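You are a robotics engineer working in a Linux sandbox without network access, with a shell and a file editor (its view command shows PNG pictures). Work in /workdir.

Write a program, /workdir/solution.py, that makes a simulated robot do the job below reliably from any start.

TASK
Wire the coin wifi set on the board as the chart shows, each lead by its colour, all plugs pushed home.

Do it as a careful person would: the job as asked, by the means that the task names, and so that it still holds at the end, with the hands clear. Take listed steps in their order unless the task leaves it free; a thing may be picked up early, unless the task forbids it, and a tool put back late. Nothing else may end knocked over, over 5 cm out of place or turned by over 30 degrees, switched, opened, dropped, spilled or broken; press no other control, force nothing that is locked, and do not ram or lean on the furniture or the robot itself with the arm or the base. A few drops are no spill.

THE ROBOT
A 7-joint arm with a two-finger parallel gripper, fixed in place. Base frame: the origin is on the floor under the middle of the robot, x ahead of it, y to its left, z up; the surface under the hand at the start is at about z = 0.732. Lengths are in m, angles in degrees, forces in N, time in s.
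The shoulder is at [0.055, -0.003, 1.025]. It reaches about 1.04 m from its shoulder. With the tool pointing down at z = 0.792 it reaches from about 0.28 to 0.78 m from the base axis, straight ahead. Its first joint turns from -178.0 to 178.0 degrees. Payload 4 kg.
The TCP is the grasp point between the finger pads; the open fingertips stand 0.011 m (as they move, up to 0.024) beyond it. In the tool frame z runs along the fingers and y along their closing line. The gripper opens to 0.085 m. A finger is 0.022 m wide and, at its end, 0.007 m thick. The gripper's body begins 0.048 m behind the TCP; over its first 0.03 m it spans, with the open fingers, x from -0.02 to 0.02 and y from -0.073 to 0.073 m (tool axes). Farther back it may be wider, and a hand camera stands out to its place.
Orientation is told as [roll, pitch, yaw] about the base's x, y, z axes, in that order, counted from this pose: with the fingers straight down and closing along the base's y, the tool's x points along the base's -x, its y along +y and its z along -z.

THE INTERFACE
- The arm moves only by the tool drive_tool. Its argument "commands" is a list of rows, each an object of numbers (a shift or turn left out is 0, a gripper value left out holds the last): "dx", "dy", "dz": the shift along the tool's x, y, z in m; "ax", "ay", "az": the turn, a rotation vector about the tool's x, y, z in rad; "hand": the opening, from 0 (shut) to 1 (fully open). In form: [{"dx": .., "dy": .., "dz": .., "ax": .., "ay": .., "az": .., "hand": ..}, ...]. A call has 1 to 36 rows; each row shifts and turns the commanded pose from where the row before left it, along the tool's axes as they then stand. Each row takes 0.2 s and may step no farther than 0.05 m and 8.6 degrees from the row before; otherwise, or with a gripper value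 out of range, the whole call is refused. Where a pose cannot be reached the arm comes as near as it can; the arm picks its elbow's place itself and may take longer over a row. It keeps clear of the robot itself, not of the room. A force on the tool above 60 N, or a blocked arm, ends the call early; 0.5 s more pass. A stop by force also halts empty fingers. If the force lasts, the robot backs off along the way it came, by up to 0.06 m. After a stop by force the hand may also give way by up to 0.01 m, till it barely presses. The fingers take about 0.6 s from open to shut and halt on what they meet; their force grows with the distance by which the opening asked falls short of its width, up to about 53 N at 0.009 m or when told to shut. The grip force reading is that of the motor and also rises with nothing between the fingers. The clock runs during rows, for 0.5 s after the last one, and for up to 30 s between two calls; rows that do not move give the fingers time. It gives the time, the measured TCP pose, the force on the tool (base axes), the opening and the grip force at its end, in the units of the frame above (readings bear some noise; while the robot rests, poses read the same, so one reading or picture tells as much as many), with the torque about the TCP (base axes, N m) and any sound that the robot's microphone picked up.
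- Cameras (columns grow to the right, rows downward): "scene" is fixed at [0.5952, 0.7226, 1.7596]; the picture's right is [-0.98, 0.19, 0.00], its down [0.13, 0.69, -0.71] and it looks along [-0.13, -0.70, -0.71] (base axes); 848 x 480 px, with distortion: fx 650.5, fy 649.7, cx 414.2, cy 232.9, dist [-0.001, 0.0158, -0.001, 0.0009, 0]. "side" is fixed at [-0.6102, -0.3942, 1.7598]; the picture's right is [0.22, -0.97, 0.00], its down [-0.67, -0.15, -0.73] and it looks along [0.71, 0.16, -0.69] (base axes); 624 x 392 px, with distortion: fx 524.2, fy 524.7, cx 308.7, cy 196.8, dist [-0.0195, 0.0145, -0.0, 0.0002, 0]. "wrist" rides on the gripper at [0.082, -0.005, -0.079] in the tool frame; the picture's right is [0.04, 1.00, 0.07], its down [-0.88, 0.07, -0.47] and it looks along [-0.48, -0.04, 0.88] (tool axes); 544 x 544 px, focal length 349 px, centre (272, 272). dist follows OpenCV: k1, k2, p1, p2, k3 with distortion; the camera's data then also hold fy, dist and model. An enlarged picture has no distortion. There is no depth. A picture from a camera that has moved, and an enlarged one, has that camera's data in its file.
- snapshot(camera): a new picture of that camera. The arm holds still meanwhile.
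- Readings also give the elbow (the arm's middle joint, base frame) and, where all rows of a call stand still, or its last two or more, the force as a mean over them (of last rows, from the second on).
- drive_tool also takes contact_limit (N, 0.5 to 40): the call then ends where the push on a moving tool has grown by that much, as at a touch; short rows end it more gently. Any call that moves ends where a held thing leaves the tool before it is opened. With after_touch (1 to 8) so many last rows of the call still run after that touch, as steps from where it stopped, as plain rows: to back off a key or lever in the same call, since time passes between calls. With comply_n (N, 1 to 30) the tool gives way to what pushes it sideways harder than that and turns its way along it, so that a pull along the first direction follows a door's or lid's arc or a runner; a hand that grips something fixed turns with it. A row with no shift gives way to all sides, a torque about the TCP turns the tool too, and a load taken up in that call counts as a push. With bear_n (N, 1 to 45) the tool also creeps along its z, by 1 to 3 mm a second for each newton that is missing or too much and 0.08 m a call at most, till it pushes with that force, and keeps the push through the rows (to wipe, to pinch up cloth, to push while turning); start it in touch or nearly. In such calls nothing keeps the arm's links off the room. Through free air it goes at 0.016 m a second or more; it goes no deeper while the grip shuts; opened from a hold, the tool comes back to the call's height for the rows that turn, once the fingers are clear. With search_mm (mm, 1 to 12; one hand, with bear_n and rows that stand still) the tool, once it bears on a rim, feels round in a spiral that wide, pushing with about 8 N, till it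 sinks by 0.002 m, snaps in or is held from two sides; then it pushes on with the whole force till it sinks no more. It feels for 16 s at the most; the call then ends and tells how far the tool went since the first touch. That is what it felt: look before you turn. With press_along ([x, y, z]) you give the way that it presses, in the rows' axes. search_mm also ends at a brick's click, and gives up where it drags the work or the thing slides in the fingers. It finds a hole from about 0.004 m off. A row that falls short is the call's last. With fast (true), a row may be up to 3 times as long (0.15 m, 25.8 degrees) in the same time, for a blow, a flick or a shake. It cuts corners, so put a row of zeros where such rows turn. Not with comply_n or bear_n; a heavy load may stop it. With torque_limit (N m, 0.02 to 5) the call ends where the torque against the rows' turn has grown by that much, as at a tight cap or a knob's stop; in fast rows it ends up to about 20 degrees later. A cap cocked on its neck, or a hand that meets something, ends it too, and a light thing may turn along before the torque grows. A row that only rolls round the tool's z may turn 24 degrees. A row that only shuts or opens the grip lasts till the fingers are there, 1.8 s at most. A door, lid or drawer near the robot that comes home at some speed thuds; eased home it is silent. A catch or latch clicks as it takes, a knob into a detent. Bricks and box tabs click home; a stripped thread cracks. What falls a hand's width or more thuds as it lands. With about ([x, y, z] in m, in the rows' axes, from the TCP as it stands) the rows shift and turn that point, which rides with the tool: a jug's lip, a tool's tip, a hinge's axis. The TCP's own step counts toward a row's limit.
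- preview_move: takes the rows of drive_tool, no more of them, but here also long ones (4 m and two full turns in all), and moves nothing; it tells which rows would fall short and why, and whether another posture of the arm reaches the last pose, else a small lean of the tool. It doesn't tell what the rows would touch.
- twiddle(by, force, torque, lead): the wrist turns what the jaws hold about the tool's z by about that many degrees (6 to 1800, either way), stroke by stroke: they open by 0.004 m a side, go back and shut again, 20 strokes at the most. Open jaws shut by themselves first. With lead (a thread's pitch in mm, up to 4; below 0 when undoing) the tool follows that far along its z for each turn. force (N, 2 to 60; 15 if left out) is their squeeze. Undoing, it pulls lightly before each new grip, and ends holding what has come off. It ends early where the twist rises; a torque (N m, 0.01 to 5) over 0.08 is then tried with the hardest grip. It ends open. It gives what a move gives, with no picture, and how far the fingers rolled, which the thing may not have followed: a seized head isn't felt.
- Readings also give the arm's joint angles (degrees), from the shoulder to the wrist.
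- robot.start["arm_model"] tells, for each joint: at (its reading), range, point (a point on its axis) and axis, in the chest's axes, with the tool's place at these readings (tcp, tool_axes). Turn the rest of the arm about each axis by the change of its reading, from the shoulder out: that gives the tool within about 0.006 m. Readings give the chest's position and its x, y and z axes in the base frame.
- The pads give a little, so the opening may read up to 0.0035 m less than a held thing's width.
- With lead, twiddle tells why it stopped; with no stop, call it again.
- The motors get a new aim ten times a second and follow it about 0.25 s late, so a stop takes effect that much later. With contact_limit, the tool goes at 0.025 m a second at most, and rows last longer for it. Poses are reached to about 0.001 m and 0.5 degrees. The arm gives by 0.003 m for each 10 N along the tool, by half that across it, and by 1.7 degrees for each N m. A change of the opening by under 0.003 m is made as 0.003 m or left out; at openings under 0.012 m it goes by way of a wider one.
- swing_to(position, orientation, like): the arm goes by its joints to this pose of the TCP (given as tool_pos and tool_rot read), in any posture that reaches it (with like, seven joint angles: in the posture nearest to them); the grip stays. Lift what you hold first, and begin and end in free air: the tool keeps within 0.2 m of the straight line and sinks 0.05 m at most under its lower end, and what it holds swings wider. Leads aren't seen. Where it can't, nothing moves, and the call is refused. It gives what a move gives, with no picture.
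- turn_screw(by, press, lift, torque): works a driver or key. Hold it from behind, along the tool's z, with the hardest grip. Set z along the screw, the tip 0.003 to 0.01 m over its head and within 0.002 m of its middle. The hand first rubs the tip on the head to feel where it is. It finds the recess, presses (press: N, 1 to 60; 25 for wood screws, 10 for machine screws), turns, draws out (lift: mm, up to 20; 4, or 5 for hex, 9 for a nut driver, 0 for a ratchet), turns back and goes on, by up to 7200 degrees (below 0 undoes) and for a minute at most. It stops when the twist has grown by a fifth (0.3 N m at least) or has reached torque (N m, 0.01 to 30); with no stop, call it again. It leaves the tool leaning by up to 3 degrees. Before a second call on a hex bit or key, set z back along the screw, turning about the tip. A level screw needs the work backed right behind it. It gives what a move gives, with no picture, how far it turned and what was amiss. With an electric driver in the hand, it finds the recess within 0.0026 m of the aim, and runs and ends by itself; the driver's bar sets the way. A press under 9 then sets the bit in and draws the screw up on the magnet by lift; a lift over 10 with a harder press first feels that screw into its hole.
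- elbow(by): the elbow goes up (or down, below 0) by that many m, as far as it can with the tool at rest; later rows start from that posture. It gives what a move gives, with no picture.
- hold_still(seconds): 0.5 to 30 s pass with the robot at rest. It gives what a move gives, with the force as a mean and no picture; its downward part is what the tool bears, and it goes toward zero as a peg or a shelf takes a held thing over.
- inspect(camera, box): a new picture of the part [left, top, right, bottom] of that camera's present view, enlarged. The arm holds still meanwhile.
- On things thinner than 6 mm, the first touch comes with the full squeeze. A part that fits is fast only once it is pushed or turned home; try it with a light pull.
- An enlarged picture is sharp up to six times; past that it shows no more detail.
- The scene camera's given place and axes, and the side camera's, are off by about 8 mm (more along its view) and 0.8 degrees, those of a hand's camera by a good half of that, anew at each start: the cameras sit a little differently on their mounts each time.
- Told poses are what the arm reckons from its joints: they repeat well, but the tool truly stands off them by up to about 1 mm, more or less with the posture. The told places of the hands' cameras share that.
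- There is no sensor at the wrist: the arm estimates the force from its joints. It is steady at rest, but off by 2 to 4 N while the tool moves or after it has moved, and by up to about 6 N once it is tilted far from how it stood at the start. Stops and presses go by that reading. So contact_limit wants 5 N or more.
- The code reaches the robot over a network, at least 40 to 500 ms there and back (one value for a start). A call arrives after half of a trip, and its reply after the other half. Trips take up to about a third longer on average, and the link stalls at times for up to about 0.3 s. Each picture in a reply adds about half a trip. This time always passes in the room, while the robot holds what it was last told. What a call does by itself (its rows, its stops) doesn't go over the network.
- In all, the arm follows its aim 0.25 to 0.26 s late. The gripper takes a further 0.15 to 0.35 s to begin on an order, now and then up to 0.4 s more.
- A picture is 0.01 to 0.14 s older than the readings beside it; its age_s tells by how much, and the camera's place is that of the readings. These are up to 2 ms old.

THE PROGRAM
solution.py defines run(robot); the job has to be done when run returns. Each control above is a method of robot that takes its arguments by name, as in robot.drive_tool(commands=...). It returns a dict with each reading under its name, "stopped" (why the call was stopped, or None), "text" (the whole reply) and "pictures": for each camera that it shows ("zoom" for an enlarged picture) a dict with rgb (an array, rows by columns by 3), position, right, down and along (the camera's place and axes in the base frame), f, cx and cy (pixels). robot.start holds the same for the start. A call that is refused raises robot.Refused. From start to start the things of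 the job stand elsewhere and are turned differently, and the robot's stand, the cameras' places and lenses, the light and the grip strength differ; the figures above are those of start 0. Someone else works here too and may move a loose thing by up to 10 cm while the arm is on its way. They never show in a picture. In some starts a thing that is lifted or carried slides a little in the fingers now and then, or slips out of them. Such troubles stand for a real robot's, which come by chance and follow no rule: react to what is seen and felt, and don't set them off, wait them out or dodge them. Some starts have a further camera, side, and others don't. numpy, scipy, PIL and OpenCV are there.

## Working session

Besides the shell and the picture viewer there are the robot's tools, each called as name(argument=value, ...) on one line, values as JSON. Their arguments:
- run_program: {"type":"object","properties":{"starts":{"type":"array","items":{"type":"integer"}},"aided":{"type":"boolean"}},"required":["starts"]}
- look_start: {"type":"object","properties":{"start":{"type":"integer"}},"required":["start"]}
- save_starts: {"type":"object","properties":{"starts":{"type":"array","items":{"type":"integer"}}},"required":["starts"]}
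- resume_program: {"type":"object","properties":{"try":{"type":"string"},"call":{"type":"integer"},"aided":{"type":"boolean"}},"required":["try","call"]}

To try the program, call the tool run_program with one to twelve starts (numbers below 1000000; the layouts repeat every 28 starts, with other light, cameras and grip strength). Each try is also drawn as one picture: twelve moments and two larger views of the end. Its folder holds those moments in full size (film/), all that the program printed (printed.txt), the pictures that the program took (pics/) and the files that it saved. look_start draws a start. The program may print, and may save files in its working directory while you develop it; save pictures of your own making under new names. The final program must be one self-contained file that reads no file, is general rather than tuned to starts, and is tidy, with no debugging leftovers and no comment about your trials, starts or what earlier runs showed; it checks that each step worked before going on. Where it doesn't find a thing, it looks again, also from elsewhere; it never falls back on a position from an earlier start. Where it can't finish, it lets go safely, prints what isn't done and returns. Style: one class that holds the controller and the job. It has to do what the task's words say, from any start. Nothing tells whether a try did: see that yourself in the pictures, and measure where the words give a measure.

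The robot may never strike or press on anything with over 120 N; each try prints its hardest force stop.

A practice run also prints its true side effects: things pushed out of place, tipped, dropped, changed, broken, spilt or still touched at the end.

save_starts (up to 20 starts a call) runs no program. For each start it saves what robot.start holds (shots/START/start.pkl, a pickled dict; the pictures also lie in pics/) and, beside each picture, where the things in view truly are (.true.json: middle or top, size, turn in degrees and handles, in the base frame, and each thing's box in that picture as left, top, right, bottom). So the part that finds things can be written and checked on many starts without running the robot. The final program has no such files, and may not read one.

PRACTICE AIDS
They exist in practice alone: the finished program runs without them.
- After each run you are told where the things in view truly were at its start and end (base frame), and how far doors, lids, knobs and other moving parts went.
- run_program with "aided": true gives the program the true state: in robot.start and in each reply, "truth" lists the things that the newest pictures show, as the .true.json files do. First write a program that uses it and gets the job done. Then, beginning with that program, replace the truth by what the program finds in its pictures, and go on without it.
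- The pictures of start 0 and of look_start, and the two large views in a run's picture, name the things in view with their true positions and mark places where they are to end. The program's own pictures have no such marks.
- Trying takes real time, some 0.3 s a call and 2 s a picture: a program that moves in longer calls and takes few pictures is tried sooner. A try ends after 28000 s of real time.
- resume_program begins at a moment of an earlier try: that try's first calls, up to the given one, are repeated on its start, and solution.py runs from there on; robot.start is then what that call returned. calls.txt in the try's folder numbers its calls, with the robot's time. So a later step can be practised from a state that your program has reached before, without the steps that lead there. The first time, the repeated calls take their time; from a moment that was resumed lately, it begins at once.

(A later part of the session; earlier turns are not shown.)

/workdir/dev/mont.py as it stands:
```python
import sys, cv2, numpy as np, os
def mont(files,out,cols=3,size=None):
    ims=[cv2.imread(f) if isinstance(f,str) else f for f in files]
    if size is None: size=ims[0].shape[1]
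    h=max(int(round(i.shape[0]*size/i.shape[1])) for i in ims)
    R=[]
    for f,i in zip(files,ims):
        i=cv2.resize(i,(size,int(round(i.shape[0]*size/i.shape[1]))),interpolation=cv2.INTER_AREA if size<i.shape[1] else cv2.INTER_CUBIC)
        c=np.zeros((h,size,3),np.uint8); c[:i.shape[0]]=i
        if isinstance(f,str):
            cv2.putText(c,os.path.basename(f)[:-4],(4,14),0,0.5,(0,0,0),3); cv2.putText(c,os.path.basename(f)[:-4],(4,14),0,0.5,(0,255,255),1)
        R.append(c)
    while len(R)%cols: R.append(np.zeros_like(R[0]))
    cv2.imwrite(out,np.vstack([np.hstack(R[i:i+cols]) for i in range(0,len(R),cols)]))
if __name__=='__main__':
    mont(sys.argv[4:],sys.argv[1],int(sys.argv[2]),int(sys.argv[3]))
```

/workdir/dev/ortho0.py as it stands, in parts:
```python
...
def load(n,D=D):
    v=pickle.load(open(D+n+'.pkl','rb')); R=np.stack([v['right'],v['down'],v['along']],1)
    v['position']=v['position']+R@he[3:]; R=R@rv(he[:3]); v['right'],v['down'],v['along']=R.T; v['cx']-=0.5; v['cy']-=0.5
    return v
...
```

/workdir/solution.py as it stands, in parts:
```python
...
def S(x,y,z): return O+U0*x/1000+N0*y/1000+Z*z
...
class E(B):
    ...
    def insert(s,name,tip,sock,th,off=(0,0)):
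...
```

```bash
cd /workdir && mkdir -p parts && cat > parts/p0_head.py <<'E'
"""Wires the coin wifi set: seven leads, fourteen plugs, each pushed home in its socket."""
import itertools
from types import SimpleNamespace as Record

import cv2
import numpy as np
from scipy.optimize import least_squares, minimize
from scipy.spatial import cKDTree
from scipy.spatial.transform import Rotation

MM = 1e-3
X, Y, Z = np.eye(3)
TOOL_DOWN = np.diag([-1.0, 1.0, -1.0])

# The board's frame: x from the router to the aerial, y away from the robot, z up from the table.
# Devices (mm): middle along x, width, depth, height of the top.
DEVICES = {
    "router": (-285.7, 126.0, 101.5, 42.5),
    "supply": (-142.6, 121.0, 91.5, 52.0),
    "controller": (0.0, 121.0, 116.0, 39.7),
    "injector": (123.0, 86.5, 116.0, 38.7),
    "coin": (232.3, 86.5, 111.0, 61.5),
    "aerial": (338.2, 76.5, 120.5, 46.0),
}
# Sockets (mm from the middle of their device) and the kind of plug that each takes.
SOCKETS = {
    "router LAN": (-29.6, -22.0, "rj45"),
    "router 12V": (34.4, -22.0, "barrel"),
    "supply 12VA": (-41.4, -18.0, "barrel"),
    "supply 5V": (0.0, -18.0, "usb-a"),
    "supply 12VB": (41.4, -18.0, "barrel"),
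    "controller WAN": (-41.4, -32.0, "rj45"),
    "controller LAN": (0.0, -32.0, "rj45"),
    "controller COIN": (41.4, -32.0, "jack"),
    "controller 5V": (-29.6, 16.3, "usb-c"),
    "injector DATA": (-21.7, -31.7, "rj45"),
    "injector OUT": (21.7, -31.7, "rj45"),
    "injector 12V": (0.0, 16.6, "barrel"),
    "coin PULSE": (0.0, -29.6, "jack"),
    "aerial LAN": (0.0, -33.3, "rj45"),
}
# The chart: the two sockets of each lead.
CHART = {
    "white": ("supply 5V", "controller 5V"),
    "orange": ("supply 12VB", "injector 12V"),
    "red": ("supply 12VA", "router 12V"),
    "green": ("controller LAN", "injector DATA"),
    "purple": ("coin PULSE", "controller COIN"),
    "yellow": ("injector OUT", "aerial LAN"),
    "blue": ("router LAN", "controller WAN"),
}
LINKS = (0.4208, 0.3143, 0.3095)
TABLE_HEIGHT = 0.732


def unit(v):
    v = np.asarray(v, float)
    return v / np.maximum(np.linalg.norm(v, axis=-1, keepdims=True), 1e-12)


def spin(vector):
    return Rotation.from_rotvec(vector).as_matrix()


def turn(axis, degrees):
    return spin(np.multiply.outer(np.radians(degrees), axis))


class Wiring:
    """The controller and the job."""

    def __init__(self, robot):
        self.robot = robot
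        model = robot.start["arm_model"]
        self.limits = np.array(model["range"])
        self.shoulder = np.array(robot.start["chest position"]) + np.array(model["point"][0]) * [1, 1, 0]
        self.mount = np.zeros(6)
        self.read(robot.start)
        wrist = self.view(robot.start["pictures"]["wrist"])
        self.eye_offset = self.R.T @ (wrist.eye - self.p)
        self.eye_axes = self.R.T @ wrist.axes
        self.focal, self.frame_size = wrist.f, len(wrist.rgb)
E
cat > parts/p1_motion.py <<'E'

    # ------------------------------------------------------------------ moving

    def read(self, reply):
        self.reply = reply
        self.p = np.array(reply["tool_pos"])
        self.R = Rotation.from_euler("xyz", reply["tool_rot"], degrees=True).as_matrix() @ TOOL_DOWN
        self.joints = np.array(reply["joint angles"])
        self.force = np.array(reply["wrist_force"])
        self.width = reply["gripper_width"]
        return reply

    def rows(self, poses, step=0.045, angle=8.0):
        """Rows that lead from the present pose through the given ones."""
        rows, p0, R0 = [], self.p, self.R
        for p, R in poses:
            w = Rotation.from_matrix(R0.T @ R).as_rotvec()
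            count = int(max(np.linalg.norm(p - p0) / step, np.degrees(np.linalg.norm(w)) / angle)) + 1
            for i in range(count):
                shift = (R0 @ spin(w * i / count)).T @ (p - p0)
                rows.append(dict(zip(("dx", "dy", "dz", "ax", "ay", "az"), (np.r_[shift, w] / count).tolist())))
            p0, R0 = p, R
        return rows

    def drive(self, rows, **options):
        """Runs the rows; tells whether they ran to their end."""
        for i in range(0, len(rows), 36):
            if self.read(self.robot.drive_tool(commands=rows[i:i + 36], **options))["stopped"]:
                return False
        return True

    def move(self, p, R=None, settle=0, step=0.045, **options):
        return self.drive(self.rows([(p, self.R if R is None else R)], step) + [{}] * settle, **options)

    def postures(self, p, R):
        """Joint angles with the elbow up, for both ways of the wrist, and the wrist's distance."""
        upper, fore, hand = LINKS
        w = p - hand * R[..., 2] - self.shoulder
        reach = np.linalg.norm(w, axis=-1)
        q4 = np.arccos(np.clip((reach ** 2 - upper ** 2 - fore ** 2) / (2 * upper * fore), -1, 1))
        q1 = np.arctan2(w[..., 1], w[..., 0])
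        q2 = np.arccos(w[..., 2] / reach) - np.arctan2(fore * np.sin(q4), upper + fore * np.cos(q4))
        M = turn(Y, -np.degrees(q2 + q4)) @ turn(Z, -np.degrees(q1)) @ R * [-1, -1, 1]
        ways = [np.stack([q1, q2, 0 * q1, q4, -np.arctan2(s * M[..., 1, 2], s * M[..., 0, 2]),
                          s * np.arccos(np.clip(M[..., 2, 2], -1, 1)),
                          -np.arctan2(s * M[..., 2, 1], -s * M[..., 2, 0])], -1) for s in (1, -1)]
        return np.degrees(ways), reach

    def swing(self, p, R, like=None):
        if like is None:
            like = min(self.postures(p, R)[0], key=lambda q: abs(q[4]) + abs(q[6]))
        angles = Rotation.from_matrix(R @ TOOL_DOWN).as_euler("xyz", degrees=True)
        self.read(self.robot.swing_to(position=p.tolist(), orientation=angles.tolist(), like=like.tolist()))

    def travel(self, p, R):
        """Takes the empty hand through free air, by the joints where the posture has to change much."""
        like = min(self.postures(p, R)[0], key=lambda q: abs(q[4]) + abs(q[6]))
        if np.abs(like - self.joints).max() > 110 or abs(self.joints[2]) > 40:
            self.swing(p, R, like)
        self.move(p, R, settle=2)
E
cat > parts/p2_camera.py <<'E'

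    # ------------------------------------------------------------------ seeing

    def view(self, picture, mount=np.zeros(6)):
        axes = np.stack([picture["right"], picture["down"], picture["along"]], 1)
        return Record(rgb=picture["rgb"], f=picture["f"], centre=np.array([picture["cx"], picture["cy"]]) - 0.5,
                      eye=picture["position"] + axes @ mount[3:], axes=axes @ spin(mount[:3]),
                      p=self.p, R=self.R, width=self.width)

    @staticmethod
    def project(view, points):
        d = (points - view.eye) @ view.axes
        return view.centre + view.f * d[..., :2] / np.maximum(d[..., 2:], 1e-6)

    @staticmethod
    def rays(view, pixels):
        d = (np.asarray(pixels, float) - view.centre) / view.f
        return unit(d @ view.axes[:, :2].T + view.axes[:, 2])

    @staticmethod
    def sample(image, pixels):
        """Values of the image at these pixels, and which of them lie inside it."""
        flat = pixels.reshape(-1, 2).astype(np.float32)
        padded = np.resize(flat, (len(flat) // 1024 + 1, min(1024, len(flat)), 2))
        values = cv2.remap(image, padded, None, cv2.INTER_LINEAR).reshape(-1, *image.shape[2:])[:len(flat)]
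        inside = ((pixels >= 0) & (pixels <= np.array(image.shape[1::-1]) - 1)).all(-1)
        return values.reshape(pixels.shape[:-1] + image.shape[2:]), inside

    def picture(self, target=None, span=None):
        """A wrist picture: the whole view, or enlarged to so many metres round the target."""
        if target is None:
            return self.view(self.robot.snapshot(camera="wrist")["pictures"]["wrist"], self.mount)
        size = self.frame_size
        d = (target - self.p - self.R @ self.eye_offset) @ (self.R @ self.eye_axes)
        half = int(np.clip(self.focal * span / d[2], size / 6, size) / 2)
        u, v = np.clip(size / 2 + self.focal * d[:2] / d[2], half, size - half).astype(int).tolist()
        reply = self.robot.inspect(camera="wrist", box=[u - half, v - half, u + half, v + half])
        return self.view(reply["pictures"]["zoom"], self.mount)

    def look(self, target, eye, roll=0.0):
        """Brings the wrist camera to the eye point, with the target in the part of its view that is free."""
        along = unit(target - eye)
        outward = turn(Z, roll) @ unit((target - self.shoulder) * [1, 1, 0])
        right = unit(np.cross(along, outward))
        R = np.stack([right, np.cross(along, right), along], 1) @ turn(X, -10.0) @ self.eye_axes.T
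        R = Rotation.from_matrix(R).as_matrix()
        self.travel(eye - R @ self.eye_offset, R)
E
cat > parts/p3_board.py <<'E'

    # ------------------------------------------------------------------ the board

    def outline_contrast(self, views, pose):
        """How well the edges of the six device tops show for the board at (x, y, heading, scale)."""
        along = np.linspace(-0.45, 0.45, 7)[:, None]
        points = np.array([[([x, 0, h] + (along * np.cross(out, Z) + out / 2) * [w, d, 0]) * pose[3] + side * 5 * out
                            for x, w, d, h in DEVICES.values() for out in (X, -X, Y, -Y)] for side in (-1, 1)])
        points = [pose[0], pose[1], TABLE_HEIGHT] + points * MM @ turn(Z, pose[2]).T
        total = 0.0
        for view in views:
            colours, inside = self.sample(view.rgb, self.project(view, points))
            step = np.diff(np.log(colours + 15.0), axis=0)[0] * inside.all(0)[..., None]
            total += np.minimum(np.linalg.norm(step.mean(1), axis=-1), 0.9).sum()
        return total

    def spot_board(self, views):
        """The board's rough pose, from the blue controller and the row of boxes beside it."""
        grid = np.stack(np.meshgrid(np.arange(-0.4, 1, 0.004), np.arange(-1, 1, 0.004), TABLE_HEIGHT + 0.04), -1)[:, :, 0]
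        poses = []
        for view in views:
            colours = self.sample(view.rgb, self.project(view, grid))[0].astype(float)
            blueness = (colours[..., 2] - colours[..., 0]) / (colours.sum(-1) + 20)
            for level in (0.15, 0.24):
                mask = cv2.morphologyEx((blueness > level).astype(np.uint8), cv2.MORPH_CLOSE, np.ones((5, 5)))
                count, labels = cv2.connectedComponents(cv2.morphologyEx(mask, cv2.MORPH_OPEN, np.ones((5, 5))))
                for blob in (grid[labels == k] for k in range(1, count)):
                    x, y, _ = blob.mean(0)
                    if 300 < len(blob) < 2500 and 0.4 < np.hypot(x, y) < 0.9:
                        poses += [np.array([x, y, np.degrees(np.arctan2(y, x)) + a, 1]) for a in range(-130, -49, 2)]
        poses.sort(key=lambda pose: -self.outline_contrast(views, pose))
        spread = np.vstack([np.zeros(4), np.diag([0.012, 0.012, 1.7, -0.02])])
        fits = [minimize(lambda q: -self.outline_contrast(views, q), pose, method="Nelder-Mead",
                         options=dict(initial_simplex=pose + spread, maxfev=150)) for pose in poses[:4]]
        if not fits:
            return False
        x, y, heading, self.scale = min(fits, key=lambda fit: fit.fun).x
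        self.origin, self.axes = np.array([x, y, TABLE_HEIGHT]), turn(Z, heading)
        return True

    def place(self, x, y, z):
        return self.origin + self.axes @ [x, y, z]
E
cat > dev/t_collect.py <<'E'

import pickle, time
class Dev(Wiring):
    def go(s):
        t0=time.time(); D=dict(start=s.robot.start)
        def pr(t): print(t,round(time.time()-t0,1),s.reply['time'],s.joints,s.p,s.reply['stopped'],[k for k in s.reply if 'reach' in k])
        print('wall',time.time())
        views=[s.view(p) for p in s.robot.start['pictures'].values()]
        print(s.spot_board(views),s.origin,s.scale)
        s.drive([dict(hand=0.3)])
        s.look(s.place(0,-0.05,0),s.place(0,-0.2,0.6)); pr('over')
        views.append(s.picture()); D['over']=views[-1]
        print(s.spot_board(views),s.origin,s.scale); D['board']=(s.origin,s.axes,s.scale)
        names=list(DEVICES); D['cal']=[]
        for k in range(3):
            pair=names[2*k:2*k+2]; x=np.mean([DEVICES[n][0] for n in pair])*MM*s.scale
            for side,back in ((-1,0.03),(0,0.14),(1,0.03)):
                s.look(s.place(x,0,0.045),s.place(x+0.11*side,-back,0.33),side*30*(-1)**k); pr('cal')
                D['cal'].append((None,s.picture()))
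                for n in pair: D['cal'].append((n,s.picture(s.place(DEVICES[n][0]*MM*s.scale,0,DEVICES[n][3]*MM),0.17)))
        D['sur']=[]
        for x,y,ex,ey in ((0.28,-0.17,0.36,-0.12),(0.2,-0.17,0.18,-0.25),(0,-0.17,0,-0.08),(-0.2,-0.17,-0.18,-0.25),(-0.28,-0.17,-0.36,-0.12)):
            s.look(s.place(x,y,0),s.place(ex,ey,0.44)); pr('sur'); D['sur'].append(s.picture())
        D['truth']=s.robot.snapshot(camera='scene').get('truth')
        D['close']=[]
        T=[t for t in D['truth'] if 'plug' in t['name']]; T.sort(key=lambda t:np.array(t['centre'])@s.axes[:,0])
        for t in T:
            c=np.array(t['centre']); vs=[]
            for side in (-1,1):
                s.look(c,c+s.axes@[0.09*side,0.02,0.27]); pr('close'); vs.append(s.picture(c,0.08))
            D['close'].append((t,vs))
        pickle.dump(D,open('data.pkl','wb')); print('wall',time.time())
def run(robot): Dev(robot).go()
E
cat parts/p*.py dev/t_collect.py > solution.py && python3 - <<'E'
import solution as S,pickle,numpy as np,time
class R: pass
B=pickle.load(open('dev/boards.pkl','rb'))
for i in B:
    r=R(); r.start=pickle.load(open(f'shots/{i}/start.pkl','rb')); w=S.Wiring(r)
    t=time.time(); w.spot_board([w.view(p) for k,p in r.start['pictures'].items() if k!='side'])
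    print(i,round(time.time()-t,1),((w.origin-B[i][0])*1000).round(),np.degrees(np.cross(B[i][1],w.axes[:,0])[2]).round(1),w.scale.round(3),w.postures(w.p,w.R)[0][0].round(),w.joints if i<2 else '')
E
```

```text
0 1.1 [ 26. -21.   0.] 0.2 0.996 [ -59.   23.   -0.   82.   -0.   75. -121.] [-5.880e+01  2.290e+01 -1.000e-01  8.230e+01  0.000e+00  7.460e+01
 -1.213e+02]
1 1.1 [-0.  7.  4.] 0.2 0.987 [ -73.   20.   -0.   91.    0.   69. -107.] [-7.280e+01  2.010e+01  4.000e-01  9.080e+01 -1.000e-01  6.900e+01
 -1.068e+02]
2 1.1 [-9.  6.  3.] -2.1 0.973 [ -38.   26.   -0.   71.    0.   83. -142.] 
3 1.2 [2. 4. 3.] -0.9 1.014 [ -34.   25.   -0.   70.   -0.   85. -146.] 
4 1.1 [1. 4. 4.] 0.1 0.993 [ -66.   13.   -0.   89.   -0.   78. -114.] 
5 1.0 [-3. -4. -2.] 0.2 1.007 [ -33.   13.   -0.   82.   -0.   85. -147.] 
6 1.1 [-7. -3.  2.] 0.6 0.976 [ -74.   18.   -0.   80.    0.   82. -106.] 
7 1.0 [-6.  6.  7.] -0.3 1.012 [ -53.   20.   -0.   84.   -0.   76. -127.] 
8 1.1 [-9.  3.  3.] 1.2 1.012 [ -30.   26.   -0.   78.   -0.   76. -150.] 
9 1.2 [24.  0. -7.] 1.6 1.033 [ -51.   16.   -0.   90.   -0.   74. -128.] 
10 0.9 [14. 13. -6.] 2.3 1.022 [ -49.   16.   -0.   88.   -0.   76. -132.] 
11 1.1 [ 4.  0. -2.] -0.1 1.001 [ -53.   17.   -0.   92.   -0.   71. -127.] 
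12 1.1 [-5.  7.  4.] -2.2 0.996 [  -1.   12.   -0.   88.   -0.   80. -179.] 
13 1.0 [ 2. -2. -3.] 0.0 1.015 [  -4.   12.   -0.   88.   -0.   80. -176.] 
14 1.1 [-8. 14.  6.] -0.3 0.985 [-83.  19.  -0.  81.  -0.  80. -97.] 
15 1.0 [-40. -14.   8.] -3.5 0.973 [ 14.   8.   0.  90.  -0.  82. 166.] 
17 1.1 [ 6. 22. -3.] 2.9 0.98 [ -53.   12.   -0.   83.   -0.   84. -127.] 
18 1.0 [-2. -2. -2.] 0.6 0.998 [-93.  24.  -0.  84.  -0.  72. -87.] 
19 1.1 [-11.  -5.   6.] 0.3 0.995 [ -75.   16.   -0.   79.   -0.   85. -105.] 
20 1.2 [-16. -11.   7.] -2.1 0.998 [ -67.   17.   -0.   80.   -0.   84. -113.] 
21 1.0 [-8.  1.  5.] 0.4 0.999 [ -56.   24.   -0.   79.   -0.   77. -124.] 
22 1.1 [ 8. -2. -7.] -1.0 0.999 [ -13.    9.   -0.   90.   -0.   80. -167.] 
23 0.9 [ 1. -8. -2.] 0.2 0.978 [  7.  10.   0.  88.   0.  82. 173.] 
24 1.0 [-6.  2. -3.] 2.3 0.979 [ -24.   13.   -0.   86.    0.   81. -156.] 
25 1.0 [14.  6. -6.] 0.2 0.99 [-83.  14.  -0.  91.  -0.  75. -97.] 
26 1.0 [1. 3. 2.] -0.5 0.993 [ -35.   26.   -0.   71.   -0.   84. -145.] 
27 1.0 [ 7. 34. -4.] -0.5 1.016 [ -49.   15.   -0.   86.   -0.   79. -131.] 
```

run_program(starts=[1,2,12,15,17,20], aided=true)

```text
start 1: the program ran to its end; ended at 119 s after 95 calls; force stops 0; side effects: none; picture: runs/007_start1/film.png
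truly, at the start (base frame, m): blue lead middle [0.421, -0.289, 0.732]; blue plug middle [0.46, -0.095, 0.735], turned 21.0 degrees; blue plug middle [0.299, -0.471, 0.734], turned 152.0 degrees; red lead middle [0.494, -0.126, 0.733]; red plug middle [0.543, -0.006, 0.733], turned -34.0 degrees; red plug middle [0.491, -0.253, 0.734], turned -170.0 degrees; yellow lead middle [0.268, -0.56, 0.731]; yellow plug middle [0.361, -0.411, 0.734], turned -17.0 degrees; yellow plug middle [0.201, -0.721, 0.734], turned 167.0 degrees; orange lead middle [0.449, -0.159, 0.731]; orange plug middle [0.579, -0.027, 0.733], turned -43.0 degrees; orange plug middle [0.316, -0.287, 0.733], turned 137.0 degrees; white lead middle [0.191, -0.548, 0.731]; white plug middle [0.28, -0.456, 0.732], turned -58.0 degrees; white plug middle [0.159, -0.664, 0.732], turned -174.0 degrees; green lead middle [0.418, -0.159, 0.733]
truly, at the end (base frame, m): blue lead middle [0.421, -0.289, 0.732]; blue plug middle [0.46, -0.095, 0.735], turned 21.0 degrees; blue plug middle [0.299, -0.471, 0.734], turned 152.0 degrees; red lead middle [0.494, -0.126, 0.733]; red plug middle [0.543, -0.006, 0.733], turned -34.0 degrees; red plug middle [0.491, -0.253, 0.734], turned -170.0 degrees; yellow lead middle [0.268, -0.56, 0.731]; yellow plug middle [0.361, -0.411, 0.734], turned -17.0 degrees; yellow plug middle [0.201, -0.721, 0.734], turned 167.0 degrees; orange lead middle [0.449, -0.159, 0.731]; orange plug middle [0.579, -0.027, 0.733], turned -43.0 degrees; orange plug middle [0.316, -0.287, 0.733], turned 137.0 degrees; white lead middle [0.191, -0.548, 0.731]; white plug middle [0.28, -0.456, 0.732], turned -58.0 degrees; white plug middle [0.159, -0.664, 0.732], turned -174.0 degrees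; green lead middle [0.418, -0.159, 0.733]
0.0 52.3 [-88.2  62.7  -4.7  24.2 -23.5  98.8  50.5] [ 0.2333 -0.6451  0.9632] None []
sur 42.2 55.0 [-76.8  35.6   9.9  48.9 -11.2  96.1  14.7] [ 0.1777 -0.5468  1.0895] None []
sur 44.0 57.3 [-72.   -4.1   7.3 111.2 -10.8  53.3  22.1] [ 0.1766 -0.3618  1.0651] None []
sur 45.5 59.5 [-51.4  16.6 -10.9  79.    3.8  84.2   1.7] [ 0.3715 -0.3002  1.0901] None []
sur 47.5 62.1 [-37.6 -15.9 -10.3 120.   -9.8  54.1  19.8] [ 0.3502 -0.1003  1.0649] None []
sur 49.2 64.3 [-18.8  22.6 -27.8  73.1  15.5  86.4 -10.7] [ 0.5244 -0.0352  1.0895] None []
close 51.4 66.4 [ -5.9  36.9 -24.9  82.2  27.5  71.2 -23.2] [0.5603 0.0132 0.9267] None []
close 52.9 68.6 [-64.   33.4 -50.7 112.7   2.9  32.7  19.2] [ 0.4935 -0.0873  0.9015] None []
close 56.2 74.2 [ 10.8  30.4  -0.3  89.8  12.5  64.6 -12.3] [0.5253 0.0313 0.9272] None []
close 57.7 76.5 [-55.1  23.9 -33.9 119.9 -22.5  32.   45.6] [ 0.4589 -0.0685  0.9011] None []
close 59.2 79.0 [  8.5  20.    5.4 108.   14.8  55.5 -19.7] [ 0.4427 -0.0444  0.9268] None []
close 61.1 81.6 [-61.2  16.7 -17.7 124.2 -30.2  41.5  57.8] [ 0.3744 -0.1447  0.9074] None []
close 62.6 84.2 [  0.4  26.9  18.3 100.4  11.6  52.2 -14.9] [ 0.4769 -0.1854  0.9194] None []
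close 64.4 86.5 [-62.1  27.6 -10.9 102.2 -22.1  51.4  40.5] [ 0.4095 -0.2862  0.9133] None []
close 66.1 89.2 [  1.2  11.3  24.3 127.8  24.8  40.6 -36.6] [ 0.3113 -0.2042  0.914 ] None []
close 68.0 92.0 [-68.5  19.    8.1 113.8 -25.2  55.9  49. ] [ 0.2437 -0.3048  0.9169] None []
close 69.5 94.3 [ -5.2  25.   38.  111.9   7.   38.3 -11.3] [ 0.3604 -0.3231  0.9118] None []
close 71.1 96.6 [-61.2  32.9  17.7  89.6 -29.   67.   41.6] [ 0.2927 -0.4241  0.9209] None []
close 72.7 98.9 [ -6.5  24.9  49.2 118.2   1.3  31.2  -6.1] [ 0.2867 -0.3621  0.9071] None []
close 75.9 104.4 [-79.3  34.    1.6  85.3 -17.   67.   29.8] [ 0.2204 -0.462   0.9213] None []
close 77.4 106.7 [-23.   23.   26.7 113.6  17.4  34.5 -21.5] [ 0.3058 -0.3775  0.9097] None []
close 78.8 109.0 [-79.4  36.6  -0.6  80.5 -16.1  68.8  28. ] [ 0.2375 -0.4788  0.9222] None []
close 80.5 111.3 [-52.2  33.7  24.8  97.9   6.4  30.6  -6.5] [ 0.183  -0.5626  0.9018] None []
close 82.0 114.0 [-89.7  65.3   1.7  19.6 -11.9 101.3  13.4] [ 0.1161 -0.6622  0.9255] None []
close 83.4 116.5 [-55.7  40.5  20.   82.5   6.2  39.3  -5. ] [ 0.2218 -0.6203  0.9046] None []
close 85.2 119.1 [-84.4  72.4   5.4   3.2 -12.9 103.9  10.5] [ 0.1677 -0.7011  0.9226] None ['out of reach, approached as far as the arm can']
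wall 1799080044.7435331

start 2: the program ran to its end; ended at 114 s after 94 calls; force stops 0; side effects: none; picture: runs/007_start2/film.png
truly, at the start (base frame, m): blue lead middle [0.555, -0.257, 0.731]; blue plug middle [0.666, -0.064, 0.735], turned -29.0 degrees; blue plug middle [0.422, -0.438, 0.735], turned 144.0 degrees; red lead middle [0.639, -0.209, 0.732]; red plug middle [0.674, -0.093, 0.734], turned -13.0 degrees; red plug middle [0.564, -0.312, 0.734], turned 137.0 degrees; yellow lead middle [0.411, -0.451, 0.733]; yellow plug middle [0.54, -0.343, 0.735], turned -75.0 degrees; yellow plug middle [0.332, -0.605, 0.735], turned 152.0 degrees; orange lead middle [0.526, -0.173, 0.731]; orange plug middle [0.631, -0.021, 0.734], turned -37.0 degrees; orange plug middle [0.405, -0.312, 0.734], turned 143.0 degrees; white lead middle [0.292, -0.527, 0.731]; white plug middle [0.337, -0.404, 0.733], turned -27.0 degrees; white plug middle [0.251, -0.645, 0.733], turned 134.0 degrees; green lead middle [0.573, -0.11, 0.736]
truly, at the end (base frame, m): blue lead middle [0.555, -0.257, 0.731]; blue plug middle [0.666, -0.064, 0.735], turned -29.0 degrees; blue plug middle [0.422, -0.438, 0.735], turned 144.0 degrees; red lead middle [0.639, -0.209, 0.732]; red plug middle [0.674, -0.093, 0.734], turned -13.0 degrees; red plug middle [0.564, -0.312, 0.734], turned 137.0 degrees; yellow lead middle [0.411, -0.451, 0.733]; yellow plug middle [0.54, -0.343, 0.735], turned -75.0 degrees; yellow plug middle [0.332, -0.605, 0.735], turned 152.0 degrees; orange lead middle [0.526, -0.173, 0.731]; orange plug middle [0.631, -0.021, 0.734], turned -37.0 degrees; orange plug middle [0.405, -0.312, 0.734], turned 143.0 degrees; white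 lead middle [0.292, -0.527, 0.731]; white plug middle [0.337, -0.404, 0.733], turned -27.0 degrees; white plug middle [0.251, -0.645, 0.733], turned 134.0 degrees; green lead middle [0.573, -0.11, 0.736]
  46. ] [ 0.3499 -0.4965  0.9576] None []
cal 40.1 51.5 [-83.9  54.8 -16.9  42.3 -15.3  79.6  41. ] [ 0.3411 -0.6213  0.9691] None []
sur 42.5 54.2 [-70.2  33.7  -1.8  52.   -3.9  90.4   2. ] [ 0.2856 -0.521   1.0914] None []
sur 44.3 56.6 [-60.1  -2.2  -6.7 109.4   2.6  48.2  -6.9] [ 0.2983 -0.3364  1.0717] None []
sur 45.9 58.9 [-41.9  29.7 -17.9  59.8  10.   89.2 -10. ] [ 0.503  -0.2888  1.0921] None []
sur 47.4 61.2 [-29.8   4.3 -26.6 103.4  13.1  49.5 -18.7] [ 0.5035 -0.0774  1.071 ] None []
sur 49.4 63.9 [ -4.1  47.7 -25.1  28.4  27.2 104.  -14.8] [ 0.6812 -0.0207  1.0916] None []
close 51.8 66.2 [ -1.4  44.8 -24.4  67.1  32.1  78.2 -31.7] [0.6267 0.0242 0.9294] None []
close 53.3 68.5 [-55.8  34.8 -51.4 108.4  16.3  29.5  -8.1] [ 0.5512 -0.0712  0.911 ] None []
close 56.3 73.6 [  6.6  46.9   0.1  58.9  16.2  77.1 -20.4] [ 0.663  -0.0144  0.9294] None []
close 57.7 75.9 [-41.7  32.2 -27.   99.8  -9.   34.5  13.4] [ 0.5857 -0.1117  0.9124] None []
close 59.1 78.2 [  3.7  48.1  -1.2  57.   17.8  77.4 -21.2] [ 0.6719 -0.0413  0.9273] None []
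close 60.8 80.5 [-40.7  33.3 -22.9  95.8 -11.4  37.8  14.8] [ 0.5946 -0.1385  0.9133] None []
close 62.3 83.0 [ -8.1  38.6  10.1  79.1  17.5  61.1 -26.7] [ 0.5689 -0.2415  0.9213] None []
close 63.9 85.3 [-55.7  34.4 -11.3  87.8 -15.7  51.2  17.9] [ 0.4918 -0.3392  0.9192] None []
close 65.7 87.6 [-10.1  37.3  12.   81.8  17.   58.9 -27.3] [ 0.5464 -0.2701  0.9221] None []
close 67.2 89.9 [-57.5  35.   -8.8  85.4 -16.1  54.4  18.1] [ 0.4701 -0.3681  0.9213] None []
close 68.8 92.3 [ -6.7  23.   13.2 109.5  25.3  47.9 -42.7] [ 0.4155 -0.2342  0.9184] None []
close 70.7 94.9 [-77.2  24.1 -19.6 105.7 -13.1  48.   20.4] [ 0.3381 -0.3326  0.9224] None []
close 72.2 97.2 [-16.9  32.   18.7  95.4  19.5  48.2 -32.6] [ 0.4371 -0.3569  0.9173] None []
close 73.8 99.5 [-67.5  35.9  -2.9  81.6 -16.7  61.   17.7] [ 0.3612 -0.454   0.9248] None []
close 75.2 102.0 [-10.6  23.9  25.2 112.5  24.   41.  -41.4] [ 0.3558 -0.3195  0.9136] None []
close 76.8 104.5 [-77.3  28.4  -7.5  95.  -13.7  56.4  17.8] [ 0.2794 -0.4175  0.9248] None []
close 78.5 106.8 [-36.7  37.9  18.3  86.4  18.4  44.7 -28.7] [ 0.359  -0.5164  0.9127] None []
close 79.9 109.1 [-76.8  53.6  -2.5  44.4 -10.3  82.    6.5] [ 0.2825 -0.614   0.9292] None []
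close 81.3 111.4 [-42.5  37.4  21.9  89.7  16.4  39.2 -27.4] [ 0.2839 -0.5547  0.9091] None []
close 83.0 113.8 [-82.   58.    0.7  34.7 -10.9  88.3   5. ] [ 0.2071 -0.6518  0.9287] None []
wall 1799080043.760372

start 12: the program ran to its end; ended at 121 s after 96 calls; force stops 0; side effects: none; picture: runs/007_start12/film.png
truly, at the start (base frame, m): blue lead middle [0.497, -0.043, 0.731]; blue plug middle [0.563, 0.164, 0.734], turned -28.0 degrees; blue plug middle [0.44, -0.259, 0.734], turned 170.0 degrees; red lead middle [0.478, 0.028, 0.731]; red plug middle [0.46, 0.154, 0.733], turned -18.0 degrees; red plug middle [0.515, -0.098, 0.733], turned -167.0 degrees; yellow lead middle [0.394, -0.309, 0.73]; yellow plug middle [0.424, -0.137, 0.734], turned -3.0 degrees; yellow plug middle [0.358, -0.482, 0.734], turned 173.0 degrees; orange lead middle [0.389, 0.018, 0.73]; orange plug middle [0.433, 0.197, 0.733], turned -7.0 degrees; orange plug middle [0.344, -0.162, 0.733], turned 170.0 degrees; white lead middle [0.391, -0.378, 0.732]; white plug middle [0.373, -0.249, 0.733], turned -3.0 degrees; white plug middle [0.41, -0.506, 0.732], turned -174.0 degrees; green lead middle [0.385, 0.107, 0.731]
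truly, at the end (base frame, m): blue lead middle [0.497, -0.043, 0.731]; blue plug middle [0.563, 0.164, 0.734], turned -28.0 degrees; blue plug middle [0.44, -0.259, 0.734], turned 170.0 degrees; red lead middle [0.478, 0.028, 0.731]; red plug middle [0.46, 0.154, 0.733], turned -18.0 degrees; red plug middle [0.515, -0.098, 0.733], turned -167.0 degrees; yellow lead middle [0.394, -0.309, 0.73]; yellow plug middle [0.424, -0.137, 0.734], turned -3.0 degrees; yellow plug middle [0.358, -0.482, 0.734], turned 173.0 degrees; orange lead middle [0.389, 0.018, 0.73]; orange plug middle [0.433, 0.197, 0.733], turned -7.0 degrees; orange plug middle [0.344, -0.162, 0.733], turned 170.0 degrees; white lead middle [0.391, -0.378, 0.732]; white plug middle [0.373, -0.249, 0.733], turned -3.0 degrees; white plug middle [0.41, -0.506, 0.732], turned -174.0 degrees; green lead middle [0.385, 0.107, 0.731]
.9 123.1 -73.7  29.8  83.9] [ 0.39   -0.3594  0.9542] None []
cal 38.1 51.6 [-64.9  48.4   8.1  55.7 -37.1  88.1  61.9] [ 0.4244 -0.4756  0.9683] None []
sur 40.3 54.0 [-46.3  24.2  23.6  69.7 -18.4  87.5  18.1] [ 0.3446 -0.4046  1.0897] None []
sur 41.9 56.1 [-37.4 -15.8  16.4 120.8  -8.8  51.9  16.2] [ 0.2777 -0.2309  1.067 ] None []
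sur 43.3 58.1 [-21.6   9.   -3.   88.8  -3.4  79.8   4. ] [ 0.4357 -0.1063  1.0892] None []
sur 44.7 60.2 [-11.8 -20.1 -14.5 122.6 -14.   53.1  17.8] [0.3469 0.0749 1.0676] None []
sur 46.4 62.2 [  3.7  22.7 -33.9  74.3  13.8  83.6 -13.8] [0.486  0.1977 1.0883] None []
close 48.4 64.4 [ 16.1  27.  -31.7 100.1  22.8  61.6 -27.6] [0.4063 0.2297 0.9269] None []
close 49.9 66.7 [-58.3  27.3 -65.8 133.8 -10.2  21.1  34.2] [0.3774 0.1136 0.9038] None []
close 53.6 72.5 [ 28.3  34.1  -1.2  82.8  11.1  63.9 -14.3] [0.5332 0.2063 0.9254] None []
close 55.0 74.8 [-32.8  28.3 -34.3 113.4 -22.9  32.6  38.7] [0.5038 0.0893 0.9079] None []
close 56.4 77.0 [ 25.4  23.9 -11.5 101.4  15.6  57.7 -22.2] [0.4322 0.1938 0.9256] None []
close 58.1 79.4 [-53.   22.4 -49.9 129.5 -25.5  28.5  48.5] [0.4016 0.0767 0.906 ] None []
close 61.4 85.5 [  6.9  21.6  -1.2 108.8  22.8  47.4 -31.9] [ 0.4852 -0.0266  0.9158] None []
close 62.8 87.7 [-61.9  28.  -32.5 107.9 -14.8  46.5  31. ] [ 0.4564 -0.1451  0.9162] None []
close 64.3 90.2 [  5.5  11.8  -0.8 125.2  28.2  41.1 -44.1] [ 0.3965 -0.0584  0.9135] None []
close 66.2 92.9 [-64.9  19.1 -18.5 116.7 -23.4  49.9  43.1] [ 0.3682 -0.176   0.9198] None []
close 67.9 96.0 [ -7.7   4.7 -15.  136.5  34.4  40.3 -58.9] [ 0.3198 -0.0767  0.9104] None []
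close 70.1 99.1 [-58.3  13.2   4.  122.9 -27.4  54.2  51.9] [ 0.2924 -0.1942  0.9214] None []
close 71.7 101.7 [ 17.7  18.1  35.5 122.   15.2  32.2 -26.1] [ 0.4191 -0.1694  0.9095] None []
close 73.3 104.1 [-53.   26.8   3.8  99.8 -25.9  60.1  37.7] [ 0.3904 -0.2878  0.9235] None []
close 75.0 106.8 [ 25.1  10.9  39.6 133.   26.4  30.  -42.4] [ 0.3549 -0.1555  0.907 ] None []
close 76.6 109.6 [-48.6  21.6  16.9 108.9 -28.9  60.3  44.1] [ 0.3269 -0.2742  0.9242] None []
close 78.1 111.8 [-11.8  25.   40.2 117.5  -3.1  20.9  -3.3] [ 0.3545 -0.3776  0.9031] None []
close 80.8 116.5 [-69.3  42.4   1.2  67.6 -16.   75.2  18.5] [ 0.3256 -0.4944  0.9292] None []
close 82.1 118.6 [-22.3  28.8  25.1 106.7   8.9  26.8 -14.4] [ 0.4046 -0.4034  0.9009] None []
close 83.4 120.8 [-69.1  49.5  -5.7  54.5 -11.5  80.   13.9] [ 0.3754 -0.5203  0.9268] None []
wall 1799080058.47738

start 15: the program ran to its end; ended at 165 s after 99 calls; force stops 0; side effects: none; picture: runs/007_start15/film.png
truly, at the start (base frame, m): blue lead middle [0.47, -0.252, 0.729]; blue plug middle [0.57, -0.064, 0.731], turned -13.0 degrees; blue plug middle [0.296, -0.382, 0.731], turned 114.0 degrees; red lead middle [0.628, -0.077, 0.728]; red plug middle [0.672, 0.032, 0.73], turned 20.0 degrees; red plug middle [0.56, -0.187, 0.73], turned 152.0 degrees; yellow lead middle [0.435, -0.244, 0.73]; yellow plug middle [0.459, -0.076, 0.732], turned 0.0 degrees; yellow plug middle [0.354, -0.399, 0.731], turned 145.0 degrees; orange lead middle [0.532, -0.032, 0.729]; orange plug middle [0.618, 0.128, 0.731], turned -47.0 degrees; orange plug middle [0.411, -0.135, 0.73], turned 81.0 degrees; white lead middle [0.444, -0.337, 0.728]; white plug middle [0.534, -0.242, 0.729],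 turned -44.0 degrees; white plug middle [0.377, -0.445, 0.729], turned 158.0 degrees; green lead middle [0.561, 0.029, 0.728]
truly, at the end (base frame, m): blue lead middle [0.47, -0.252, 0.729]; blue plug middle [0.57, -0.064, 0.731], turned -13.0 degrees; blue plug middle [0.296, -0.382, 0.731], turned 114.0 degrees; red lead middle [0.628, -0.077, 0.728]; red plug middle [0.672, 0.032, 0.73], turned 20.0 degrees; red plug middle [0.56, -0.187, 0.73], turned 152.0 degrees; yellow lead middle [0.435, -0.244, 0.73]; yellow plug middle [0.459, -0.076, 0.732], turned 0.0 degrees; yellow plug middle [0.354, -0.399, 0.731], turned 145.0 degrees; orange lead middle [0.532, -0.032, 0.729]; orange plug middle [0.618, 0.128, 0.731], turned -47.0 degrees; orange plug middle [0.411, -0.135, 0.73], turned 81.0 degrees; white lead middle [0.444, -0.337, 0.728]; white plug middle [0.534, -0.242, 0.729], turned -44.0 degrees; white plug middle [0.377, -0.445, 0.729], turned 158.0 degrees; green lead middle [0.561, 0.029, 0.728]
85.3 -21.9 -75.2] [ 0.3564 -0.4144  0.9476] None []
cal 50.6 73.9 [-78.3  47.1  -1.5  61.5 -34.7  77.9  64.8] [ 0.3598 -0.5355  0.9579] None []
sur 53.6 77.9 [-61.6  21.8  12.7  74.6 -17.5  81.2  21.8] [ 0.2931 -0.4368  1.0811] None []
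sur 55.5 80.8 [-51.  -13.2   3.6 121.7  -9.8  45.2  16.3] [ 0.2892 -0.2552  1.0605] None []
sur 57.2 83.6 [-35.5  18.3  -9.6  78.5  -3.8  78.8   7.9] [ 0.4856 -0.1903  1.0832] None []
sur 59.2 86.4 [-21.5  -2.5 -22.2 112.   -2.1  44.1   4.7] [0.4712 0.0154 1.0618] None []
sur 61.0 89.4 [ -1.9  38.1 -25.6  48.7  16.1  90.6  -7.3] [0.642  0.0894 1.0831] None []
close 63.8 92.9 [  8.3  43.4 -22.1  69.6  22.4  71.1 -16. ] [0.6087 0.1594 0.9185] None []
close 65.5 95.8 [-47.   38.7 -54.6 115.   13.5  18.7   6.2] [0.5455 0.0632 0.8949] None []
close 69.0 101.5 [11.4 45.   0.2 63.5  9.3 70.1 -8.1] [0.6613 0.0729 0.916 ] None []
close 70.9 104.4 [-41.   36.7 -34.1 103.  -15.9  28.9  31.9] [ 0.5978 -0.0243  0.8964] None []
close 72.6 107.3 [  6.1  31.2   0.8  91.1  13.8  56.  -16.4] [ 0.5608 -0.0137  0.9144] None []
close 74.6 110.3 [-59.3  29.5 -34.4 114.5 -24.5  31.3  43.6] [ 0.4958 -0.1125  0.8993] None []
close 76.4 113.4 [ 11.1  18.7   5.7 112.3  14.8  47.6 -22.2] [ 0.4504 -0.0222  0.9157] None []
close 78.6 116.9 [-69.4  18.8 -27.9 128.4 -37.3  35.9  63.7] [ 0.3855 -0.1207  0.9018] None []
close 80.4 120.2 [ 8.9 31.4 21.8 94.4  4.2 49.6 -9.1] [ 0.5524 -0.1249  0.9114] None []
close 82.2 123.2 [-50.5  29.4  -8.3 104.6 -34.   44.4  48.2] [ 0.4895 -0.224   0.9022] None []
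close 84.0 126.4 [ 26.1  14.8  30.5 122.3  11.3  40.6 -21. ] [ 0.4028 -0.0734  0.9108] None []
close 86.0 130.0 [-51.3  15.2   8.2 129.1 -44.2  46.3  73.3] [ 0.3403 -0.1718  0.9033] None []
close 87.9 133.2 [ 18.2  34.6  45.   98.5 -12.5  46.9   5.3] [ 0.5294 -0.174   0.9071] None []
close 91.1 139.4 [-50.3  30.2   0.6 101.5 -36.2  50.   49.1] [ 0.465  -0.2741  0.9041] None []
close 92.8 142.4 [  2.9  25.   47.4 119.3  -0.9  27.1  -6.5] [ 0.364  -0.314   0.9009] None []
close 96.2 148.8 [-73.1  30.7   1.   95.5 -26.3  57.5  37.9] [ 0.2998 -0.4146  0.9125] None []
close 98.0 152.1 [  1.   17.6  43.3 128.7  18.   23.5 -27.6] [ 0.3084 -0.2952  0.9005] None []
close 101.2 158.7 [-77.9  26.4   1.6 102.3 -25.1  56.1  38.6] [ 0.2453 -0.3943  0.9143] None []
close 102.9 161.8 [-18.4  26.2  24.3 110.4  14.6  30.8 -19.6] [ 0.387  -0.3597  0.8993] None []
close 104.6 164.7 [-74.2  36.3  -3.   85.1 -22.1  60.4  31.2] [ 0.3227 -0.4584  0.9116] None []
wall 1799080064.1824663

start 17: the program crashed; ended at 45 s after 35 calls; force stops 0; side effects: none; picture: runs/007_start17/film.png
truly, at the start (base frame, m): blue lead middle [0.509, -0.06, 0.738]; blue plug middle [0.49, 0.166, 0.741], turned 5.0 degrees; blue plug middle [0.526, -0.285, 0.741], turned -175.0 degrees; red lead middle [0.448, 0.127, 0.738]; red plug middle [0.416, 0.249, 0.74], turned 32.0 degrees; red plug middle [0.459, -0.003, 0.74], turned -177.0 degrees; yellow lead middle [0.41, -0.252, 0.738]; yellow plug middle [0.375, -0.079, 0.741], turned 12.0 degrees; yellow plug middle [0.43, -0.428, 0.741], turned 180.0 degrees; orange lead middle [0.357, 0.027, 0.738]; orange plug middle [0.417, 0.197, 0.74], turned -11.0 degrees; orange plug middle [0.338, -0.137, 0.74], turned -140.0 degrees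; white lead middle [0.384, -0.315, 0.738]; white plug middle [0.369, -0.192, 0.739], turned 20.0 degrees; white plug middle [0.349, -0.436, 0.739], turned 156.0 degrees; green lead middle [0.366, 0.147, 0.738]
truly, at the end (base frame, m): blue lead middle [0.509, -0.06, 0.738]; blue plug middle [0.49, 0.166, 0.741], turned 5.0 degrees; blue plug middle [0.526, -0.285, 0.741], turned -175.0 degrees; red lead middle [0.448, 0.127, 0.738]; red plug middle [0.416, 0.249, 0.74], turned 32.0 degrees; red plug middle [0.459, -0.003, 0.74], turned -177.0 degrees; yellow lead middle [0.41, -0.252, 0.738]; yellow plug middle [0.375, -0.079, 0.741], turned 12.0 degrees; yellow plug middle [0.43, -0.428, 0.741], turned 180.0 degrees; orange lead middle [0.357, 0.027, 0.738]; orange plug middle [0.417, 0.197, 0.74], turned -11.0 degrees; orange plug middle [0.338, -0.137, 0.74], turned -140.0 degrees; white lead middle [0.384, -0.315, 0.738]; white plug middle [0.369, -0.192, 0.739], turned 20.0 degrees; white plug middle [0.349, -0.436, 0.739], turned 156.0 degrees; green lead middle [0.366, 0.147, 0.738]
wall 1799079960.4153223
True [ 0.61519566 -0.08556382  0.732     ] 0.9631773800860206
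over 7.4 11.4 [-13.8 -18.1   0.5  95.9  -1.8  71.4   0.8] [ 0.3873 -0.073   1.2253] None []
True [ 0.61659741 -0.0853539   0.732     ] 0.9654162056354613
cal 12.7 16.2 [ 24.1  39.  -30.7  82.7  53.7  79.3 -85.8] [0.5542 0.2088 0.9635] None []
cal 18.9 25.9 [ 26.9   8.2   0.9 138.3 -68.6 -17.6  58.6] [0.4799 0.1094 0.9525] None []
cal 21.6 29.6 [-52.5  34.7 -49.8 104.  -12.8  36.6  56.1] [0.5629 0.0134 0.9544] None []
cal 25.8 35.5 [ 1.200e+00  1.600e+01 -1.000e-01  1.101e+02  3.290e+01  3.550e+01
 -1.010e+01] [ 0.5461 -0.0856  0.9733] None []
cal 28.6 38.6 [-57.5  10.1 -37.7 138.7  10.7  -8.7  -9.8] [ 0.4714 -0.1294  0.9511] None []
cal 31.0 41.4 [-54.4  29.8 -38.7  89.8   6.4  52.9 -30.4] [ 0.5502 -0.1854  0.9792] None []
cal 33.7 44.2 [ -1.7  29.4   8.4  99.4  47.1  43.8 -90. ] [ 0.5641 -0.2427  0.9537] None []
Traceback (most recent call last):
  File "solution.py", line 264, in run
    def run(robot): Dev(robot).go()
                    ~~~~~~~~~~~~~^^
  File "solution.py", line 249, in go
    s.look(s.place(x,0,0.045),s.place(x+0.11*side,-back,0.33),side*30*(-1)**k); pr('cal')
    ~~~~~~^^^^^^^^^^^^^^^^^^^^^^^^^^^^^^^^^^^^^^^^^^^^^^^^^^^^^^^^^^^^^^^^^^^^
  File "solution.py", line 189, in look
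    self.travel(eye - R @ self.eye_offset, R)
    ~~~~~~~~~~~^^^^^^^^^^^^^^^^^^^^^^^^^^^^^^
  File "solution.py", line 141, in travel
    self.swing(p, R, like)
    ~~~~~~~~~~^^^^^^^^^^^^
  File "solution.py", line 135, in swing
    self.read(self.robot.swing_to(position=p.tolist(), orientation=angles.tolist(), like=like.tolist()))
              ~~~~~~~~~~~~~~~~~~~^^^^^^^^^^^^^^^^^^^^^^^^^^^^^^^^^^^^^^^^^^^^^^^^^^^^^^^^^^^^^^^^^^^^^^
Refused: it found no way there; nothing moved

start 20: the program ran to its end; ended at 121 s after 93 calls; force stops 0; side effects: none; picture: runs/007_start20/film.png
truly, at the start (base frame, m): blue lead middle [0.532, -0.358, 0.732]; blue plug middle [0.693, -0.204, 0.731], turned -47.0 degrees; blue plug middle [0.435, -0.536, 0.767], turned 178.0 degrees; red lead middle [0.553, -0.318, 0.728]; red plug middle [0.616, -0.203, 0.73], turned -30.0 degrees; red plug middle [0.493, -0.435, 0.73], turned 151.0 degrees; yellow lead middle [0.32, -0.528, 0.728]; yellow plug middle [0.433, -0.392, 0.731], turned -47.0 degrees; yellow plug middle [0.2, -0.658, 0.731], turned 128.0 degrees; orange lead middle [0.548, -0.272, 0.728]; orange plug middle [0.637, -0.118, 0.73], turned -36.0 degrees; orange plug middle [0.404, -0.361, 0.73], turned 85.0 degrees; white lead middle [0.312, -0.515, 0.729]; white plug middle [0.438, -0.479, 0.73], turned -76.0 degrees; white plug middle [0.192, -0.56, 0.729], turned 115.0 degrees; green lead middle [0.456, -0.156, 0.726]
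truly, at the end (base frame, m): blue lead middle [0.532, -0.358, 0.732]; blue plug middle [0.693, -0.204, 0.731], turned -47.0 degrees; blue plug middle [0.435, -0.536, 0.767], turned 178.0 degrees; red lead middle [0.553, -0.318, 0.728]; red plug middle [0.616, -0.203, 0.73], turned -30.0 degrees; red plug middle [0.493, -0.435, 0.73], turned 151.0 degrees; yellow lead middle [0.32, -0.528, 0.728]; yellow plug middle [0.433, -0.392, 0.731], turned -47.0 degrees; yellow plug middle [0.2, -0.658, 0.731], turned 128.0 degrees; orange lead middle [0.548, -0.272, 0.728]; orange plug middle [0.637, -0.118, 0.73], turned -36.0 degrees; orange plug middle [0.404, -0.361, 0.73], turned 85.0 degrees; white lead middle [0.312, -0.515, 0.729]; white plug middle [0.438, -0.479, 0.73], turned -76.0 degrees; white plug middle [0.192, -0.56, 0.729], turned 115.0 degrees; green lead middle [0.456, -0.156, 0.726]
 [ 0.2253 -0.5775  0.9482] None []
cal 40.1 56.2 [-91.4  59.5   2.5  33.  -33.2  86.   53.4] [ 0.1959 -0.6941  0.9584] None []
sur 42.8 59.6 [-75.8  37.2  19.3  48.5 -17.   90.4  15.8] [ 0.1513 -0.5919  1.0821] None []
sur 44.4 62.2 [-57.1  -0.9  16.  111.4  -1.5  41.8   7.2] [ 0.1938 -0.4135  1.0608] None []
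sur 46.2 64.7 [-44.   25.    6.9  68.   -1.2  81.3   4.9] [ 0.4022 -0.3964  1.0817] None []
sur 47.9 67.2 [-28.3  -2.2  -4.2 112.8   5.9  41.7  -2.6] [ 0.4369 -0.1903  1.0616] None []
sur 49.6 69.8 [-16.1  35.   -9.5  52.6  14.3  87.7  -6.8] [ 0.6206 -0.1626  1.0805] None []
close 51.9 72.6 [ -4.   43.1  -7.5  69.3  21.   69.2 -16.4] [ 0.6387 -0.0774  0.9154] None []
close 53.5 75.1 [-58.   33.9 -40.  108.8   1.9  22.9  14.2] [ 0.5532 -0.1566  0.8967] None []
close 55.1 77.7 [ -7.1  52.7  -1.3  49.9  17.6  76.5 -10.7] [ 0.6961 -0.1583  0.9144] None []
close 56.8 80.2 [-51.   39.4 -28.1  90.9  -4.4  33.9  16.9] [ 0.6099 -0.2366  0.8997] None []
close 58.3 82.7 [ -7.3  41.7  -1.3  72.7  19.8  65.5 -17.2] [ 0.6199 -0.155   0.9138] None []
close 59.9 85.2 [-59.9  33.3 -30.4 104.  -10.4  29.1  24.9] [ 0.5333 -0.2344  0.8975] None []
close 61.5 87.8 [-21.5  39.2  11.1  81.7  18.9  54.1 -19.5] [ 0.5083 -0.3693  0.9077] None []
close 63.2 90.3 [-72.   38.4 -16.6  85.2 -12.8  48.4  23.8] [ 0.4195 -0.4484  0.9042] None []
close 64.7 92.8 [-18.7  31.   11.5  97.4  22.8  48.  -26.7] [ 0.4485 -0.3256  0.9086] None []
close 66.3 95.4 [-76.   30.6 -15.3  98.9 -17.3  43.9  30.3] [ 0.3611 -0.4048  0.9064] None []
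close 68.0 98.0 [-15.3  26.8  12.6 105.6  24.9  45.1 -31.1] [ 0.4185 -0.2941  0.9071] None []
close 69.6 100.7 [-84.   27.8 -23.2 106.  -14.3  40.9  29.8] [ 0.3328 -0.3745  0.905 ] None []
close 71.3 103.3 [-28.4  37.    8.8  86.5  23.1  50.5 -24. ] [ 0.4561 -0.4094  0.9062] None []
close 72.8 105.7 [-77.6  39.5 -16.9  81.9 -10.3  51.9  21.1] [ 0.3692 -0.4886  0.9069] None []
close 74.3 108.3 [-33.9  38.6   7.2  76.5  23.   56.8 -20.4] [ 0.4553 -0.4644  0.9416] None []
close 75.9 110.7 [-76.   43.8 -13.7  64.8  -9.4  65.3  17.3] [ 0.3688 -0.5446  0.9444] None []
close 77.4 113.4 [-37.5  29.5  25.5 109.5  26.8  29.2 -32.9] [ 0.2277 -0.4805  0.897 ] None []
close 79.0 116.0 [-93.3  40.1  -7.6  75.5  -9.5  62.8  18.1] [ 0.1416 -0.5608  0.9126] None []
close 80.6 118.5 [-48.7  37.9  19.7  91.1  20.5  35.9 -22.8] [ 0.2375 -0.5779  0.8996] None []
close 82.0 121.0 [-90.3  54.1  -5.8  46.7  -8.5  77.   14.2] [ 0.1504 -0.6586  0.9139] None []
wall 1799080058.4517598
```

```bash
cd /workdir
python3 - <<'E'
import sys; sys.path.insert(0,'dev')
import pickle,cv2
from mont import mont
ims=[]
for i in (1,12,20):
    D=pickle.load(open(f'runs/007_start{i}/data.pkl','rb'))
    ims+=[v.rgb[:,:,::-1].copy() for v in [D['sur'][0],D['sur'][1],D['sur'][2],D['sur'][3]]]
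mont(ims,'pics/a.png',4,440)
E
```

```text
(no output)
```

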